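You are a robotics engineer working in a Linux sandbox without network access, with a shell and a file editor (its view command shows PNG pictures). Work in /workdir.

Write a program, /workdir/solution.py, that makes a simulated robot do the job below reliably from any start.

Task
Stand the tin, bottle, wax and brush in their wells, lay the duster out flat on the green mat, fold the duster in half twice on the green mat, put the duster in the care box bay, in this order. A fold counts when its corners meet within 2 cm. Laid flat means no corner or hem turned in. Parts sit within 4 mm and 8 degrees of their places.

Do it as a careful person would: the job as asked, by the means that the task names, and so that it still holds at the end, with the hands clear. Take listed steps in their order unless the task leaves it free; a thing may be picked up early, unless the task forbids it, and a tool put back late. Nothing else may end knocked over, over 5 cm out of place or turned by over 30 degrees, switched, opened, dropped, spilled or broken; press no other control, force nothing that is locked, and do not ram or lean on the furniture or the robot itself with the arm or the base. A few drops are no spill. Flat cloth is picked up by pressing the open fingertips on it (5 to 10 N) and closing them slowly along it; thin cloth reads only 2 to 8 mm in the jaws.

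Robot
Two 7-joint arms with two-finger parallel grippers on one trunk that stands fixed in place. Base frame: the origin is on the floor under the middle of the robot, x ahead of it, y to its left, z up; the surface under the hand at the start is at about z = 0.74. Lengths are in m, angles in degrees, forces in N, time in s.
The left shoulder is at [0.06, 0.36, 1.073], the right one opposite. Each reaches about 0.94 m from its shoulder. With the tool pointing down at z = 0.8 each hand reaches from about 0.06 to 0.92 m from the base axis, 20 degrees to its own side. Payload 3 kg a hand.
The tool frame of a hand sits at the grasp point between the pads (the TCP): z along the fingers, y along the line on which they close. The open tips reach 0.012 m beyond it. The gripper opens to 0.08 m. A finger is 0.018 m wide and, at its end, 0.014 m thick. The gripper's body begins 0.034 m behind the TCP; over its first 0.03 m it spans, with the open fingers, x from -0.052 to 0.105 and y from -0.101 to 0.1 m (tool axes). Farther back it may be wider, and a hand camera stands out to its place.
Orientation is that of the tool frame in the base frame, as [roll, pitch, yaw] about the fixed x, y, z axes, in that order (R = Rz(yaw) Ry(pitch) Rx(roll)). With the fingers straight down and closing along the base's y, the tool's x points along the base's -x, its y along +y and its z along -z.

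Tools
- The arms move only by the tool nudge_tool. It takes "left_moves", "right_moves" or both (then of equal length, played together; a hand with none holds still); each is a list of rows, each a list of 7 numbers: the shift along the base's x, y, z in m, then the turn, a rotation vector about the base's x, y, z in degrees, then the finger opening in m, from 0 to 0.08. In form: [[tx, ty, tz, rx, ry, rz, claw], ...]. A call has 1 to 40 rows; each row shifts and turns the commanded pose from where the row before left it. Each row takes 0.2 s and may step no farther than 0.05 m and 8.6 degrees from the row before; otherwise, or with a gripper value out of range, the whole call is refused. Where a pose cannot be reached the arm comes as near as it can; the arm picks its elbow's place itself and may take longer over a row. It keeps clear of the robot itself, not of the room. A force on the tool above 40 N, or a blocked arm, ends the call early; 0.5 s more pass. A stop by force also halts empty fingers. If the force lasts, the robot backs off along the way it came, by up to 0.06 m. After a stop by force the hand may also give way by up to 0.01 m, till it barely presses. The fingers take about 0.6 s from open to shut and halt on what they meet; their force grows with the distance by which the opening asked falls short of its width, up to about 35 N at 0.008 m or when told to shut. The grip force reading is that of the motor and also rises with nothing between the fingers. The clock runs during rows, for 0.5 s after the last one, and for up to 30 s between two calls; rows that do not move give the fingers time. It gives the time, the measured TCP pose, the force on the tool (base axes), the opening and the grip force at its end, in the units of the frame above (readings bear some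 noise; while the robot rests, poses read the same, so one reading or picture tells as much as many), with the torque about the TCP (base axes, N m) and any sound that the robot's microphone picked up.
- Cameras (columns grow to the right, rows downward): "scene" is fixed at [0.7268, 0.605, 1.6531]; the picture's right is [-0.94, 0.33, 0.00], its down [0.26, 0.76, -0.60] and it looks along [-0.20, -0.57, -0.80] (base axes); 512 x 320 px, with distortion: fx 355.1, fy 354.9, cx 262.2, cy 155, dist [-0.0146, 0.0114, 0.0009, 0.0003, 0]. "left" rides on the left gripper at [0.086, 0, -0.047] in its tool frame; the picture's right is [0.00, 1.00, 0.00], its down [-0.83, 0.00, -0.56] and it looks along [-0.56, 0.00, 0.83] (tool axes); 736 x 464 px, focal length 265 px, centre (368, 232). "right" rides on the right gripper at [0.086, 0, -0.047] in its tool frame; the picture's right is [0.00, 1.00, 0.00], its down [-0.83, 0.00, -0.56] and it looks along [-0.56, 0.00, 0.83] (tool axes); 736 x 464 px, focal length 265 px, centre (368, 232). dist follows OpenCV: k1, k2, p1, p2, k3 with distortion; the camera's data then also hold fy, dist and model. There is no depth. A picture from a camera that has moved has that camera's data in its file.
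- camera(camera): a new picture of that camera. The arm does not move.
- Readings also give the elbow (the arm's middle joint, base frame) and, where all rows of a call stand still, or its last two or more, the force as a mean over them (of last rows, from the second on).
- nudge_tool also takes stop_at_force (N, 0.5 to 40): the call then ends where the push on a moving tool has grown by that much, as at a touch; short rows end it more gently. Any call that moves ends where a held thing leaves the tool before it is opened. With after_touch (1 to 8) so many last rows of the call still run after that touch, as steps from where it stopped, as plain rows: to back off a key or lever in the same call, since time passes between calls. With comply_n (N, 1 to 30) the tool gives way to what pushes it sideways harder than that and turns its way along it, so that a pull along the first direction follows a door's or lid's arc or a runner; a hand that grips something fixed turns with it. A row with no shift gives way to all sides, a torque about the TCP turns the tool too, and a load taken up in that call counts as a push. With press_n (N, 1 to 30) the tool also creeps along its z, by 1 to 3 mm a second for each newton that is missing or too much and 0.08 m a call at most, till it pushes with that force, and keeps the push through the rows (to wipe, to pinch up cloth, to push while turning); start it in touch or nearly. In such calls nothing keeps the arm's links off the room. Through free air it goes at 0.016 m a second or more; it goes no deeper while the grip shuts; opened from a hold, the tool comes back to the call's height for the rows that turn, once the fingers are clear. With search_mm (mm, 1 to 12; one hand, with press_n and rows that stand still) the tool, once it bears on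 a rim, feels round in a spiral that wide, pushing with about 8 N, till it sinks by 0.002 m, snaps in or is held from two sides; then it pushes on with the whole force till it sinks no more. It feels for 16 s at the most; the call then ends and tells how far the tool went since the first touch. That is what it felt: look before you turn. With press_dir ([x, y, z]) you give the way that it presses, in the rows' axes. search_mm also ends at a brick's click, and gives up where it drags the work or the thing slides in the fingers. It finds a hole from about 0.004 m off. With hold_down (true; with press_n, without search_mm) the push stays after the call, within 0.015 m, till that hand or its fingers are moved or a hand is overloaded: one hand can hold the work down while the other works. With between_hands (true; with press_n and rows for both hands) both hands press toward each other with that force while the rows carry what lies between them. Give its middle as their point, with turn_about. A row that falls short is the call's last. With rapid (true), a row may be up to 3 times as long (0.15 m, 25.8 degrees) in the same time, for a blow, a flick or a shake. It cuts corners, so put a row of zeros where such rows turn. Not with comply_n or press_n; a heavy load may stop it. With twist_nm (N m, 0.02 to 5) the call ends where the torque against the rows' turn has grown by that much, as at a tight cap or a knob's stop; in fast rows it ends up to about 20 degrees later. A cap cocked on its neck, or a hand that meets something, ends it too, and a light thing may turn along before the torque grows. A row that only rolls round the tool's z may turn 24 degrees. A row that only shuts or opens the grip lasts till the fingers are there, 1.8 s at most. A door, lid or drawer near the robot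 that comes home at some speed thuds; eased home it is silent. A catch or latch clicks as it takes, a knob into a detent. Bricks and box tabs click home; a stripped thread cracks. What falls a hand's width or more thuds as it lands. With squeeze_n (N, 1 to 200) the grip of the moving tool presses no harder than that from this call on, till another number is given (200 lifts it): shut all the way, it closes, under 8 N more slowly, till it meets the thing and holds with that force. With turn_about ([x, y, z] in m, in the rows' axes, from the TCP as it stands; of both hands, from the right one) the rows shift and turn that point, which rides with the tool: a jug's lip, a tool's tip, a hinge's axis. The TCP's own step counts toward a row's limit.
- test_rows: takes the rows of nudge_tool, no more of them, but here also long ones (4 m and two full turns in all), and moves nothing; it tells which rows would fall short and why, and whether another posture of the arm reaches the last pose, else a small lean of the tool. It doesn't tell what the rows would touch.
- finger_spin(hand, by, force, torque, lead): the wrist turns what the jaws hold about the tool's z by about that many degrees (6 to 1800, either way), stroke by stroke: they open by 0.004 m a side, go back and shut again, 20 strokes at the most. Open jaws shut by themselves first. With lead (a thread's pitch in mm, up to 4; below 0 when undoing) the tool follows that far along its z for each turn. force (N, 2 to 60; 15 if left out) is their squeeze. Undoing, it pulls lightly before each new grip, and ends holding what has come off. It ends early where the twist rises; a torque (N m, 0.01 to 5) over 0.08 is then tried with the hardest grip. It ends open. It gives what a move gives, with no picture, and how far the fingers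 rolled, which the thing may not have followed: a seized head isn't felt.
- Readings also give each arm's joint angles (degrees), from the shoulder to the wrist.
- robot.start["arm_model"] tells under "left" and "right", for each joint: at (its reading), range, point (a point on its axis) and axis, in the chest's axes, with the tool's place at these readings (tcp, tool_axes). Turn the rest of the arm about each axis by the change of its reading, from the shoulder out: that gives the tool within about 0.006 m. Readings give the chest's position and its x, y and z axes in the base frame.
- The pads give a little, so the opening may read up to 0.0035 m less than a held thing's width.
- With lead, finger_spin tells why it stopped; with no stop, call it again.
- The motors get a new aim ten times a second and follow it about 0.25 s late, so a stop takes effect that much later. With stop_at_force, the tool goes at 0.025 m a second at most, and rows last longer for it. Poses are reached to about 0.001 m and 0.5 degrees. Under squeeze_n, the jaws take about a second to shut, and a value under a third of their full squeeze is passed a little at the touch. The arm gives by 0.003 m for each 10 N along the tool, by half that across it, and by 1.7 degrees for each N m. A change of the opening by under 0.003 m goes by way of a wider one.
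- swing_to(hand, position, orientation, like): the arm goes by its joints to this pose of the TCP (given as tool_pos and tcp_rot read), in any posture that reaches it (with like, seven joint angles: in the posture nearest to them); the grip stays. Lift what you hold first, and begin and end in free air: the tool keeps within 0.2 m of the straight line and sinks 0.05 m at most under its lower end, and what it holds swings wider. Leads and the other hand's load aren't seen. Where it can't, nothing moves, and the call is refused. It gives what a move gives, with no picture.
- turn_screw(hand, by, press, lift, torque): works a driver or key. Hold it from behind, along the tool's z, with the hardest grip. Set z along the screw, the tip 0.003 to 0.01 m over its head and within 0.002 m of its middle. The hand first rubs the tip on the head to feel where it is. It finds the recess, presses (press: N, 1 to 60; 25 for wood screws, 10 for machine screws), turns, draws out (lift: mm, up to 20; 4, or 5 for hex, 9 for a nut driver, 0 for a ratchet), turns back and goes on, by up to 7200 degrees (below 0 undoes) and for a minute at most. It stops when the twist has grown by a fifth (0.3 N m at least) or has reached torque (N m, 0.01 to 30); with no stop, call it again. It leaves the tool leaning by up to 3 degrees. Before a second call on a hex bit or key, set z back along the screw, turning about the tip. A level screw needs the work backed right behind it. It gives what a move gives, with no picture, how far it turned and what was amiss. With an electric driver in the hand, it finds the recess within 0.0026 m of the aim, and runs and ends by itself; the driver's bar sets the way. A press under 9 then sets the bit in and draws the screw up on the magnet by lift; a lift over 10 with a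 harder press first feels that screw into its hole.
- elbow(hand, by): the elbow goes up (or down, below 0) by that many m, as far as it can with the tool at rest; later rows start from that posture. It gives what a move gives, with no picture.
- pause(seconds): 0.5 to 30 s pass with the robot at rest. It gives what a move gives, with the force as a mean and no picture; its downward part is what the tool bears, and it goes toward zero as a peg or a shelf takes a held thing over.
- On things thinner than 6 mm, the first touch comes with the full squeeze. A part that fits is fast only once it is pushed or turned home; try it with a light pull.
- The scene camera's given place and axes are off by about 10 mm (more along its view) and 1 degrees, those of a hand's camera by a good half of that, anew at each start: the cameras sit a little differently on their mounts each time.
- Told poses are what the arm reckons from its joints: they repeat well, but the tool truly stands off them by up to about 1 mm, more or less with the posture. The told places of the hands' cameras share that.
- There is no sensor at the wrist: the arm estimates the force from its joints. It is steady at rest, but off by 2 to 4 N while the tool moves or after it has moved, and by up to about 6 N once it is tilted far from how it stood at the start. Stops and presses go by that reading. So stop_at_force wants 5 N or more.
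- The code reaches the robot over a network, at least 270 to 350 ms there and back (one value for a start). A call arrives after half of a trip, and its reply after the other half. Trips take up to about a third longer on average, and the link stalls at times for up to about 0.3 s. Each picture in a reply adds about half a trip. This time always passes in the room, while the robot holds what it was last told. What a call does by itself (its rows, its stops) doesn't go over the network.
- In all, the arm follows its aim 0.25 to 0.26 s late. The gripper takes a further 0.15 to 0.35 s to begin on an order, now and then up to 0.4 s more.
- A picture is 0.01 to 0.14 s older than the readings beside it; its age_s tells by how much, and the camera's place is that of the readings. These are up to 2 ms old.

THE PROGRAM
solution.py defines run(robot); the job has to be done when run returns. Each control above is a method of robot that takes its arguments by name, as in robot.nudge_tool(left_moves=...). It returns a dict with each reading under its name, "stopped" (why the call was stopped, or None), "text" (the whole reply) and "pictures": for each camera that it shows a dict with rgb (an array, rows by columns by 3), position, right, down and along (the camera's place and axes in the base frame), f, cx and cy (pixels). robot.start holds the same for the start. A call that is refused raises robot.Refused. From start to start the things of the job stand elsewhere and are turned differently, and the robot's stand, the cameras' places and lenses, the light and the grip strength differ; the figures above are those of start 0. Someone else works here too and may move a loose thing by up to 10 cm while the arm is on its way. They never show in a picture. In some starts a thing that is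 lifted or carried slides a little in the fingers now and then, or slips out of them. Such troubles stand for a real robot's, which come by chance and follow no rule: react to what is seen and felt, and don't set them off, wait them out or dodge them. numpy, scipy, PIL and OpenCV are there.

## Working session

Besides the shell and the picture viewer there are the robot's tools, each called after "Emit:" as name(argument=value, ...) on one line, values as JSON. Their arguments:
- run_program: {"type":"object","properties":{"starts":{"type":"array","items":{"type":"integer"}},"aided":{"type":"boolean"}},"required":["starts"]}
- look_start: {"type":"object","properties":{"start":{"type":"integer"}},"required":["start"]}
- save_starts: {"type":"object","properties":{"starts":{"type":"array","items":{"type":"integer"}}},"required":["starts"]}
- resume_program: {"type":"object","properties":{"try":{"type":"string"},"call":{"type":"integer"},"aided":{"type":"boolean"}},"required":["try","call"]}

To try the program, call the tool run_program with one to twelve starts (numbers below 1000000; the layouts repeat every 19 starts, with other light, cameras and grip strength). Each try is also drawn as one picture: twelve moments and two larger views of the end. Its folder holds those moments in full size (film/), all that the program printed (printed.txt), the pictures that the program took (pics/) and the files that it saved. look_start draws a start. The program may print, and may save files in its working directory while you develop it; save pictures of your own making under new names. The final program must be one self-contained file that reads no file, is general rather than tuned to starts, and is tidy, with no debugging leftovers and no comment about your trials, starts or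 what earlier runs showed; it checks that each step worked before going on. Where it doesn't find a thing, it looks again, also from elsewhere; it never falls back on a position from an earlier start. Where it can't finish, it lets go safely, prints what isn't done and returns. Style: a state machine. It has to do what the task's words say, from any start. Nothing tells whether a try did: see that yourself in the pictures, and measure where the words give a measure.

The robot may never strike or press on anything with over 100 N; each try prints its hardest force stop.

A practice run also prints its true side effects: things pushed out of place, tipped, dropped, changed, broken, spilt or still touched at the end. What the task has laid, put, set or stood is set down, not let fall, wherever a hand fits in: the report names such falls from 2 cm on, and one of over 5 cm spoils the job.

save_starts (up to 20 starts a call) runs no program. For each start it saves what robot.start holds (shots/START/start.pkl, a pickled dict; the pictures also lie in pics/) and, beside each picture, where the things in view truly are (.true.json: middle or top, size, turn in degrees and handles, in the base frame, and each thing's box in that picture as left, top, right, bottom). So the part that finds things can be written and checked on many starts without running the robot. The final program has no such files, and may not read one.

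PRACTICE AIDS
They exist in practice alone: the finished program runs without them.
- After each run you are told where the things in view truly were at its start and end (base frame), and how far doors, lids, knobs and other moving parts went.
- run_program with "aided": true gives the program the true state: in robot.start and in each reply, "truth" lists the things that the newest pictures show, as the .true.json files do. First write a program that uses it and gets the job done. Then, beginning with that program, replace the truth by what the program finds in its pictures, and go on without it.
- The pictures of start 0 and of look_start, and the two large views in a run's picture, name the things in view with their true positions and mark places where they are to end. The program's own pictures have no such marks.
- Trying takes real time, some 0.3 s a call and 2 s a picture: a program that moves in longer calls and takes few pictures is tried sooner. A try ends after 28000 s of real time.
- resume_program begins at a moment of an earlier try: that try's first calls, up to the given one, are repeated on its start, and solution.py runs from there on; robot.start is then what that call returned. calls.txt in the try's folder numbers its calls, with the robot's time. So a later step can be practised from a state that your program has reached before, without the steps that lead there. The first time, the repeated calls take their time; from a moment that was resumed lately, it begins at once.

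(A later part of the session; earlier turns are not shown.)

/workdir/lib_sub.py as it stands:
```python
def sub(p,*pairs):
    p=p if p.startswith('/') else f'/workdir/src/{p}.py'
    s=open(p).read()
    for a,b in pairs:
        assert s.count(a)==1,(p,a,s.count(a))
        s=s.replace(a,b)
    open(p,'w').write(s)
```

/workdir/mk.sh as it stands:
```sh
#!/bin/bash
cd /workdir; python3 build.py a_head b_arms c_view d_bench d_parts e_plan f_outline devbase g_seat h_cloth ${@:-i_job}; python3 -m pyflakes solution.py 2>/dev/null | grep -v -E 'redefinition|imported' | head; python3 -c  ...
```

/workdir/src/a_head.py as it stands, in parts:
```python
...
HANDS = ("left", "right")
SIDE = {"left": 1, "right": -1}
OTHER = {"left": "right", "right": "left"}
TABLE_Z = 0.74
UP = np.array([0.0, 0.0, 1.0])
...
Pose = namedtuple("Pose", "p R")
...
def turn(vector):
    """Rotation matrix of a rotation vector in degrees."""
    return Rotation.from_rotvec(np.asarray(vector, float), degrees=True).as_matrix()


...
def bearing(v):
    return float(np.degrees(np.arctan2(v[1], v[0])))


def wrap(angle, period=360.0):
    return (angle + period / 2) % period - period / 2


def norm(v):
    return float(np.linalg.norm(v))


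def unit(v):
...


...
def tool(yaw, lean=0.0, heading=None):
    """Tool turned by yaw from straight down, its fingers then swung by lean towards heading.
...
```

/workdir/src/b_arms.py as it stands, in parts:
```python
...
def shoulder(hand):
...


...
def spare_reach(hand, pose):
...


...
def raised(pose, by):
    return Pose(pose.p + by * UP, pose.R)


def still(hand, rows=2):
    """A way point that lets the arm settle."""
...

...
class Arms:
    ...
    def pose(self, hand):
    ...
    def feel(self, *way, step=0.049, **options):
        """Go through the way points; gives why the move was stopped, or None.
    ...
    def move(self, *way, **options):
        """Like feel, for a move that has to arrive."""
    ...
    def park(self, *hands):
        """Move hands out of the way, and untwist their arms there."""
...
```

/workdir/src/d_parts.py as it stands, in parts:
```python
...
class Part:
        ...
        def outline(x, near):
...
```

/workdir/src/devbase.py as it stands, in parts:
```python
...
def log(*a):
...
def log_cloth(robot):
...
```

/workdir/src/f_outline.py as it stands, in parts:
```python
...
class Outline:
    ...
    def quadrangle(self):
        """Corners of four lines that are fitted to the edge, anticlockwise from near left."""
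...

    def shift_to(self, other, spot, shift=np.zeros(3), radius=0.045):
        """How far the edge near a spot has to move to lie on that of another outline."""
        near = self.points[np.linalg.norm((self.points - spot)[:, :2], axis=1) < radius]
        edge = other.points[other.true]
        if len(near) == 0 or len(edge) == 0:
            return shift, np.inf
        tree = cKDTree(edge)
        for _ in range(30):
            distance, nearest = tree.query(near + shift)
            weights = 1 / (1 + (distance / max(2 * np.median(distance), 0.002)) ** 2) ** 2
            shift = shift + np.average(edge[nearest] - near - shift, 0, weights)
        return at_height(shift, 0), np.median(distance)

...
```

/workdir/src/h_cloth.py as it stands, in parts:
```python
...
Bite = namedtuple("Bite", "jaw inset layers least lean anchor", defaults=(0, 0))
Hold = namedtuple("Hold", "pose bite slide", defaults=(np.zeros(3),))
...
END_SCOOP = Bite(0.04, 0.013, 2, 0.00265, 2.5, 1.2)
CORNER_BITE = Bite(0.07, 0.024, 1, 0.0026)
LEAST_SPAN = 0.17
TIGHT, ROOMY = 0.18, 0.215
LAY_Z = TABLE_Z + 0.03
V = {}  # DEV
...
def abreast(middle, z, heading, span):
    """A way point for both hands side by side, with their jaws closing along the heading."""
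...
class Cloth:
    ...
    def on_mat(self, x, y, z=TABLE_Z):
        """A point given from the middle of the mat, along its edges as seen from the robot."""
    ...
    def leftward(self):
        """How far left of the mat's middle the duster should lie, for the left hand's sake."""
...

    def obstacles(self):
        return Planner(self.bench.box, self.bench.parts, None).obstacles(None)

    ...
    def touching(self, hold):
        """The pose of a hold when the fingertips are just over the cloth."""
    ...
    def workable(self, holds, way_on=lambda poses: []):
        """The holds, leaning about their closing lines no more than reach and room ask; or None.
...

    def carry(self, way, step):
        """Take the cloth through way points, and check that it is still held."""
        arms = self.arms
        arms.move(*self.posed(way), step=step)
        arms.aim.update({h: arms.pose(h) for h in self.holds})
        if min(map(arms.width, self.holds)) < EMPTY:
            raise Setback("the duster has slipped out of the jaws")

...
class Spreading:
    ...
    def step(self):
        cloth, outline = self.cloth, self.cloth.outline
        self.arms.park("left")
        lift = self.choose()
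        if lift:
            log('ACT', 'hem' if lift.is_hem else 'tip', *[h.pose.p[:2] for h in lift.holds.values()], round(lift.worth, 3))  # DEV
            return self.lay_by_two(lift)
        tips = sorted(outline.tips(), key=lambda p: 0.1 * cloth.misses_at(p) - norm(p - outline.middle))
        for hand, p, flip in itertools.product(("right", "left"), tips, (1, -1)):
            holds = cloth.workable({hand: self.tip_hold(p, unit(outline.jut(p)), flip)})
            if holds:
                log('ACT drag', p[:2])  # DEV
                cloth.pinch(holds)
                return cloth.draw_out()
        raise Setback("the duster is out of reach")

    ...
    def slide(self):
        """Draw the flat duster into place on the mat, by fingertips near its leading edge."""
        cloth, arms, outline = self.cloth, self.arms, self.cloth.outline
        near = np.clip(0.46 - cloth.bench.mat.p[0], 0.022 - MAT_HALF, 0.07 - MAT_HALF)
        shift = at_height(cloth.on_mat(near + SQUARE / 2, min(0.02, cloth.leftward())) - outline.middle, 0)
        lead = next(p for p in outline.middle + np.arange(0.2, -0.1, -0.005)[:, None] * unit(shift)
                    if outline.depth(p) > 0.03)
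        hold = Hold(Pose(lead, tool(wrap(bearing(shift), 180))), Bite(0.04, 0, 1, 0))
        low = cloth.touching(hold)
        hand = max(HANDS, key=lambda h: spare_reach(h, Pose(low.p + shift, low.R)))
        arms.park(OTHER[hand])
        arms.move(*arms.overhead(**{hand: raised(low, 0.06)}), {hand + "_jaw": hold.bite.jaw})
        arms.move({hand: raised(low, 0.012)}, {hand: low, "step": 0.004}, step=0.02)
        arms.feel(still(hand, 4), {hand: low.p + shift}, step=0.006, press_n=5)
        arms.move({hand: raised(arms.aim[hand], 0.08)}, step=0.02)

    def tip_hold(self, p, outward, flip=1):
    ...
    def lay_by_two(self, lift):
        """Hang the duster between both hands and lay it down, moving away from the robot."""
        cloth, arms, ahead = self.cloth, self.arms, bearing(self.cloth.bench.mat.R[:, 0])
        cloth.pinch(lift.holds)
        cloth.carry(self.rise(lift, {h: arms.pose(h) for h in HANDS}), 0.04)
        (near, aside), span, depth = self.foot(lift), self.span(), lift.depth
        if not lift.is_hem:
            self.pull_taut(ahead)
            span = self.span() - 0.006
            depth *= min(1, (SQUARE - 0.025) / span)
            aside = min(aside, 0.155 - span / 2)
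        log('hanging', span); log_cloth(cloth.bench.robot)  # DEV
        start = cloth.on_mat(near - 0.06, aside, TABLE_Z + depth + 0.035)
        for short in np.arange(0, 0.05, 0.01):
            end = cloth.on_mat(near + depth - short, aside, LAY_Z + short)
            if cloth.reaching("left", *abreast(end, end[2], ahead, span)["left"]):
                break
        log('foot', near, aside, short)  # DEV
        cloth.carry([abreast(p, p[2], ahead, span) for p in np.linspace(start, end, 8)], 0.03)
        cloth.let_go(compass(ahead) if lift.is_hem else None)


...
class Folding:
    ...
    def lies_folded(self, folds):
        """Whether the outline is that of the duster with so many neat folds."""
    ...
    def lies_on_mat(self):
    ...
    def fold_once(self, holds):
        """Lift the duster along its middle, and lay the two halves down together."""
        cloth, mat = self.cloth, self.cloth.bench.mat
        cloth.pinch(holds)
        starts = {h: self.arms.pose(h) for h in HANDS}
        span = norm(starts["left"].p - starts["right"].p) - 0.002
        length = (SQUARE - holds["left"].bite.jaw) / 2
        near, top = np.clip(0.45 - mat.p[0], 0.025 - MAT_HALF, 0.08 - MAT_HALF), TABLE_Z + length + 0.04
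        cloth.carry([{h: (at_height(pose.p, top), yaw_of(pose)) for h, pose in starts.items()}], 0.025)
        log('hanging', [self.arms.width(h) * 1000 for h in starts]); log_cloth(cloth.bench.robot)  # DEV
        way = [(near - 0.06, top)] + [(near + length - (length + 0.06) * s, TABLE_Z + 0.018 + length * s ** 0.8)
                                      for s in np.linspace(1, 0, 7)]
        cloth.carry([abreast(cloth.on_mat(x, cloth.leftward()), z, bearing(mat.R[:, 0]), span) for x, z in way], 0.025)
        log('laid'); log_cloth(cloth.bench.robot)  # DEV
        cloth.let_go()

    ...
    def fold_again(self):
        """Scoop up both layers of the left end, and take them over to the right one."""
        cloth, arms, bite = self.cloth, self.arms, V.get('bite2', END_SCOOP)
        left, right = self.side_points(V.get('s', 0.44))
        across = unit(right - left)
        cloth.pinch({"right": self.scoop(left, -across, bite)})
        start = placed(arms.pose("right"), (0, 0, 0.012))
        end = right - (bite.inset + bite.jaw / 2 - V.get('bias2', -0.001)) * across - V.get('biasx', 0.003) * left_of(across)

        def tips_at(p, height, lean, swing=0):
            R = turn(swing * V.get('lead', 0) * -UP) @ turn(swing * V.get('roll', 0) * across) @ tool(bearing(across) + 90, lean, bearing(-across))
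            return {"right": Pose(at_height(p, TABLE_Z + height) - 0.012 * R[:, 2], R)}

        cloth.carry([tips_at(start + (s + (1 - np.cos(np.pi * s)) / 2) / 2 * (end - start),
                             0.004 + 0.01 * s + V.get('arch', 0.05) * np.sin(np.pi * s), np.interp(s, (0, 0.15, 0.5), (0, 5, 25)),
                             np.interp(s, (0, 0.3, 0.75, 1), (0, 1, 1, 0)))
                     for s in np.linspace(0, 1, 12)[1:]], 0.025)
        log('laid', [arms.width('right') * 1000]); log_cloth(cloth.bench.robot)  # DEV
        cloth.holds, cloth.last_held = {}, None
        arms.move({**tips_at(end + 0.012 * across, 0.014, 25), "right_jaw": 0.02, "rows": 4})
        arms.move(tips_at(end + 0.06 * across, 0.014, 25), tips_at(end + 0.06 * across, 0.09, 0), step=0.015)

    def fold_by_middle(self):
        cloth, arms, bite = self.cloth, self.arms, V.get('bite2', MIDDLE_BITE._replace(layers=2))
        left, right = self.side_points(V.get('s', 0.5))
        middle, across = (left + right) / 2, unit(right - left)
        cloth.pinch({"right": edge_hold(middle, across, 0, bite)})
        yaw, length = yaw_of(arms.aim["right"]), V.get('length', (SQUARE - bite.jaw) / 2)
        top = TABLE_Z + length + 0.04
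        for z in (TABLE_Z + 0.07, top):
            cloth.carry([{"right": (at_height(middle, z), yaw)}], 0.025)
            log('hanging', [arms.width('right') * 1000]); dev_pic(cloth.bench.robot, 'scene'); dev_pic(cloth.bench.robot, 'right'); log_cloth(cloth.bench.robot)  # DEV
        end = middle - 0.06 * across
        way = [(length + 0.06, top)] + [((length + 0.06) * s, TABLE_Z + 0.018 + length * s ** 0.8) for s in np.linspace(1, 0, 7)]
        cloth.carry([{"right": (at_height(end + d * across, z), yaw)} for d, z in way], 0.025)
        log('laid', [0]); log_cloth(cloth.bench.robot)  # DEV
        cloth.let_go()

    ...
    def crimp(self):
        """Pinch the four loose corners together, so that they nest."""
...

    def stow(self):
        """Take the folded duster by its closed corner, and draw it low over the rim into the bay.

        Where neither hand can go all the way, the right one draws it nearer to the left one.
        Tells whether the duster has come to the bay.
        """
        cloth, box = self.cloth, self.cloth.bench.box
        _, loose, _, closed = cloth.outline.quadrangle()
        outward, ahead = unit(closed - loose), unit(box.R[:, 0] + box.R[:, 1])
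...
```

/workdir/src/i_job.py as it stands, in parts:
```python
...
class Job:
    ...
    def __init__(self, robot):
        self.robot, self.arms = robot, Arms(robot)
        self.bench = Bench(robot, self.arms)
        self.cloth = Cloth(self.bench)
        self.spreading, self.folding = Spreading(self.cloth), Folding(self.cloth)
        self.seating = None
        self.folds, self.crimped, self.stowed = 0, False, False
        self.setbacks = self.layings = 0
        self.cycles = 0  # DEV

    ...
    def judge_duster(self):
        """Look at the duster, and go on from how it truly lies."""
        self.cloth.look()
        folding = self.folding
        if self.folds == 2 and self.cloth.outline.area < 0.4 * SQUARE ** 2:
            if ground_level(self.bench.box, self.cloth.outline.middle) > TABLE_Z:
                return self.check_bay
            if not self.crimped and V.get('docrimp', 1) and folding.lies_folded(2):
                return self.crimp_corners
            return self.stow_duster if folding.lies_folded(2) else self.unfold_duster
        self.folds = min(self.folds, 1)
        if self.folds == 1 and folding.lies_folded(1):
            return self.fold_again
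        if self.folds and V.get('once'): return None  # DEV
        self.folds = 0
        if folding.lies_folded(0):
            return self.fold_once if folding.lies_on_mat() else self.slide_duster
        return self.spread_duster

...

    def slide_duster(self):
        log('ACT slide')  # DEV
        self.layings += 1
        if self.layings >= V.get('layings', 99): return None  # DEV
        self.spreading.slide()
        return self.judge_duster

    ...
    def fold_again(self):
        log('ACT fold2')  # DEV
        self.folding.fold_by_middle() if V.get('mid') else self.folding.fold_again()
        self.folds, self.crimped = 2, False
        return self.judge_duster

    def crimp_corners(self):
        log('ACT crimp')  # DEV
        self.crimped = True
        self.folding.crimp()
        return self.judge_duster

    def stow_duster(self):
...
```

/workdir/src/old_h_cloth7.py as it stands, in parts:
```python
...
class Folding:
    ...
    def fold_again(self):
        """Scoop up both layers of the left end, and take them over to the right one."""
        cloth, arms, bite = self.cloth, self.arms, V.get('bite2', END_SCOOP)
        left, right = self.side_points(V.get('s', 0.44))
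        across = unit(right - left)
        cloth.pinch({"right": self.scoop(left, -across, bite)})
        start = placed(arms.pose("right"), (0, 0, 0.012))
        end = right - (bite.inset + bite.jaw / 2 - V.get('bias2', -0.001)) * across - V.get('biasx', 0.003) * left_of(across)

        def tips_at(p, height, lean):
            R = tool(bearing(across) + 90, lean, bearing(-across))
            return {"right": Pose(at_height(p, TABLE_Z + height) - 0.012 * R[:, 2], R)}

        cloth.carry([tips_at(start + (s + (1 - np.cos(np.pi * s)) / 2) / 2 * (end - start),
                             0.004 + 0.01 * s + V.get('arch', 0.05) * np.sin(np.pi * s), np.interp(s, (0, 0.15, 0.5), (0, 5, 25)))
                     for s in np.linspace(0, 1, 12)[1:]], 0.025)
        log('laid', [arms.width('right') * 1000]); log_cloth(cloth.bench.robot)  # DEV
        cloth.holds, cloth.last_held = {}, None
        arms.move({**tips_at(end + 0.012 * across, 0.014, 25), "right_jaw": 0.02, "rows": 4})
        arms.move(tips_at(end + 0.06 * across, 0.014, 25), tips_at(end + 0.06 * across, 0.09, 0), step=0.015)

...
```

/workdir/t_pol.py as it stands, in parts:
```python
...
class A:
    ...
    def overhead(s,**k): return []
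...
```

```bash
cd /workdir; cp src/h_cloth.py src/old_h_cloth8.py; cp src/i_job.py src/old_i_job8.py; cat > ed1.py <<'EOF'
from lib_sub import sub
import re
s=open('src/h_cloth.py').read()
a=s.index("    def fold_by_middle(self):"); b=s.index("    def stow(self):")
s=s[:a]+s[b:]
open('src/h_cloth.py','w').write(s)
sub('h_cloth',
("CORNER_BITE = Bite(0.07, 0.024, 1, 0.0026)\n","CORNER_BITE = Bite(0.07, 0.024, 1, 0.0026)\nFINGERTIPS = Bite(0.025, 0.0, 1, 0.0)\n"),
("""    def obstacles(self):
        return Planner""","""    def laying(self, near, length, low):
        \"\"\"How far ahead and how high the hands go to lay down this length of hanging cloth.

        Its lower end first trails a good way, so that no corner can turn under.
        \"\"\"
        first, free = max(0.33 - self.bench.mat.p[0], near - V.get('trail', 0.17)), TABLE_Z + length + 0.018
        return [(first, free + 0.02), (first, free), *np.linspace((near - 0.01, free - 0.036), (near + length, low), 7)]

    def obstacles(self):
        return Planner"""),
("""        hold = Hold(Pose(lead, tool(wrap(bearing(shift), 180))), Bite(0.04, 0, 1, 0))
        low = cloth.touching(hold)
        hand = max(HANDS, key=lambda h: spare_reach(h, Pose(low.p + shift, low.R)))
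        arms.park(OTHER[hand])
        arms.move(*arms.overhead(**{hand: raised(low, 0.06)}), {hand + "_jaw": hold.bite.jaw})
        arms.move({hand: raised(low, 0.012)}, {hand: low, "step": 0.004}, step=0.02)
        arms.feel(still(hand, 4), {hand: low.p + shift}, step=0.006, press_n=5)
        arms.move({hand: raised(arms.aim[hand], 0.08)}, step=0.02)
""","""        hold = Hold(Pose(lead, tool(wrap(bearing(shift), 180))), FINGERTIPS._replace(jaw=0.04))
        hand = max(HANDS, key=lambda h: spare_reach(h, Pose(hold.pose.p + shift, hold.pose.R)))
        cloth.rub({hand: hold}, {hand: shift}, 0.006, 5)

    def square_up(self, more):
        \"\"\"Stretch the short diagonal of the flat duster, by fingertips near both its ends.\"\"\"
        cloth, ring, skew = self.cloth, self.cloth.outline.quadrangle(), self.cloth.outline.skew()
        ends = dict(zip(HANDS, ring[[0, 2] if skew > 0 else [3, 1]]))
        along = unit(ends["left"] - ends["right"])
        for inset in (0.05, 0.07, 0.09, 0.11):
            spots = {h: ends[h] - SIDE[h] * inset * along for h in HANDS}
            holds = cloth.workable({h: Hold(Pose(p, tool(bearing(p - shoulder(h)) - 180 * SIDE[h] * (p[0] > ring[:, 0].mean()))), FINGERTIPS)
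                                    for h, p in spots.items()})
            if holds:
                log('stretch', inset, skew * 1000, more * 1000)  # DEV
                return cloth.rub(holds, {h: SIDE[h] * (0.6 * abs(skew) + more) / 2 * along for h in HANDS}, 0.002, V.get('push', 10))
"""),
("        cloth, arms, outline = self.cloth, self.arms, self.cloth.outline\n        near = np.clip(0.46","        cloth, outline = self.cloth, self.cloth.outline\n        near = np.clip(0.46"),
("""    def carry(self, way, step):
""","""    def rub(self, holds, shifts, step, force):
        \"\"\"Press open fingertips on the duster, and draw it along under them.\"\"\"
        arms, low = self.arms, {h: self.touching(hold) for h, hold in holds.items()}
        arms.park(*[h for h in HANDS if h not in holds])
        arms.move(*arms.overhead(**{h: raised(low[h], 0.06) for h in holds}),
                  {h + "_jaw": hold.bite.jaw for h, hold in holds.items()})
        arms.move({h: raised(low[h], 0.012) for h in holds}, {**low, "step": 0.004}, step=0.02)
        arms.feel({**low, "rows": 6}, {h: low[h].p + shifts[h] for h in holds}, step=step, press_n=force)
        log('rubbed', [arms.reading[h + '_ft_force'] for h in holds], arms.reading['stopped']); log_cloth(self.bench.robot)  # DEV
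        arms.move({**{h: raised(arms.aim[h], 0.008) for h in holds}, "step": 0.004},
                  {h: raised(arms.aim[h], 0.08) for h in holds}, step=0.02)

    def carry(self, way, step):
"""),
("""        start = cloth.on_mat(near - 0.06, aside, TABLE_Z + depth + 0.035)
""",""),
("""        cloth.carry([abreast(p, p[2], ahead, span) for p in np.linspace(start, end, 8)], 0.03)
""","""        way = (cloth.laying(near - short, depth, LAY_Z + short) if lift.is_hem else
               np.linspace((near - 0.06, TABLE_Z + depth + 0.035), (near + depth - short, LAY_Z + short), 8))
        cloth.carry([abreast(cloth.on_mat(x, aside), z, ahead, span) for x, z in way], 0.03)
"""),
("""        way = [(near - 0.06, top)] + [(near + length - (length + 0.06) * s, TABLE_Z + 0.018 + length * s ** 0.8)
                                      for s in np.linspace(1, 0, 7)]
        cloth.carry([abreast(cloth.on_mat(x, cloth.leftward()), z, bearing(mat.R[:, 0]), span) for x, z in way], 0.025)
""","""        cloth.carry([abreast(cloth.on_mat(x, cloth.leftward()), z, bearing(mat.R[:, 0]), span)
                     for x, z in cloth.laying(near, length, TABLE_Z + 0.018)], 0.025)
"""),
("V.get('s', 0.44)","V.get('s', 0.28)"),
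("""        def tips_at(p, height, lean, swing=0):
            R = turn(swing * V.get('lead', 0) * -UP) @ turn(swing * V.get('roll', 0) * across) @ tool(bearing(across) + 90, lean, bearing(-across))
""","""        def tips_at(p, height, lean):
            R = tool(bearing(across) + 90, lean, bearing(-across))
"""),
("""np.interp(s, (0, 0.15, 0.5), (0, 5, 25)),
                             np.interp(s, (0, 0.3, 0.75, 1), (0, 1, 1, 0)))""","np.interp(s, (0, 0.15, 0.5), (0, 5, 25)))"),
("arms.move(tips_at(end + 0.06 * across, 0.014, 25), tips_at(end + 0.06 * across, 0.09, 0), step=0.015)",
 "arms.move(tips_at(end + 0.045 * across, V.get('out', 0.032), 25), tips_at(end + 0.06 * across, 0.09, 0), step=0.015)"),
)
sub('f_outline',("""    def shift_to(self""","""    def skew(self):
        \"\"\"How far the quadrangle's far side is sheared to the left of its near one.\"\"\"
        ring = self.quadrangle()
        return (norm(ring[1] - ring[3]) - norm(ring[0] - ring[2])) / np.sqrt(2)

    def shift_to(self"""))
sub('i_job',
("        self.folds, self.crimped, self.stowed = 0, False, False\n        self.setbacks = self.layings = 0\n","        self.folds, self.stowed = 0, False\n        self.setbacks = self.layings = self.stretches = 0\n"),
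("""            if not self.crimped and V.get('docrimp', 1) and folding.lies_folded(2):
                return self.crimp_corners
""",""),
("""            return self.fold_once if folding.lies_on_mat() else self.slide_duster
""","""            log('skew', self.cloth.outline.skew() * 1000)  # DEV
            if abs(self.cloth.outline.skew()) > V.get('skew', 0.005) and self.stretches < 3:
                return self.square_duster
            return self.fold_once if folding.lies_on_mat() else self.slide_duster
"""),
("""    def slide_duster(self):
""","""    def square_duster(self):
        log('ACT square')  # DEV
        self.stretches += 1
        self.spreading.square_up(V.get('more', 0.008) * self.stretches)
        return self.judge_duster

    def slide_duster(self):
"""),
("""        self.layings += 1
        self.spreading.step()
""","""        self.layings, self.stretches = self.layings + 1, 0
        self.spreading.step()
"""),
("""        self.folding.fold_by_middle() if V.get('mid') else self.folding.fold_again()
        self.folds, self.crimped = 2, False
        return self.judge_duster

    def crimp_corners(self):
        log('ACT crimp')  # DEV
        self.crimped = True
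        self.folding.crimp()
        return self.judge_duster
""","""        self.folding.fold_again()
        self.folds = 2
        return self.judge_duster
"""))
EOF
python3 ed1.py; ./mk.sh; cat mk.sh; sed -n '/^def hand_points/,/^def arm_balls/p' src/e_plan.py; grep -n "HAND_BODY =" -B8 -A6 src/e_plan.py
```

```text
#!/bin/bash
cd /workdir; python3 build.py a_head b_arms c_view d_bench d_parts e_plan f_outline devbase g_seat h_cloth ${@:-i_job}; python3 -m pyflakes solution.py 2>/dev/null | grep -v -E 'redefinition|imported' | head; python3 -c "import solution"
def hand_points(jaw):
    finger = FINGER + [0, jaw / 2, 0]
    return np.vstack([finger, finger * [1, -1, 1], HAND_BODY])


def arm_balls(hand, pose):
3-# ------------------------------------------------------------------ planning a transfer
4-
5-Obstacle = namedtuple("Obstacle", "pose half is_round")
6-Transfer = namedtuple("Transfer", "cost hand pick place goal width")
7-CARRY_Z = 0.78
8-RELEASE_GAP = 0.006
9-
10-
11:HAND_BODY = np.vstack([lattice((-0.021, -0.101, -0.036), (0.021, 0.101, -0.036), (3, 15, 1)),
12-                       lattice((-0.027, -0.101, -0.1), (0.027, 0.101, -0.056), (2, 15, 3)),
13-                       lattice((-0.052, -0.02, -0.074), (-0.035, 0.02, -0.034), (2, 3, 3)),
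14-                       lattice((0.072, -0.018, -0.07), (0.105, 0.018, -0.034), (2, 3, 2)),
15-                       lattice((0.035, 0, -0.075), (0.06, 0, -0.075), (3, 1, 1))])
16-FINGER = np.vstack([lattice((-0.009, 0, -0.006), (0.009, 0.014, 0.012), (3, 3, 3)),
17-                    lattice((-0.011, 0.006, -0.034), (0.011, 0.026, -0.02), (2, 3, 2))])
```

```bash
cd /workdir; echo "{'all':dict(skip=1,layings=9,setbacks=5,cycles=1,real=850,once=1,skew=0.004)}" > variants.txt
```

```text
(no output)
```

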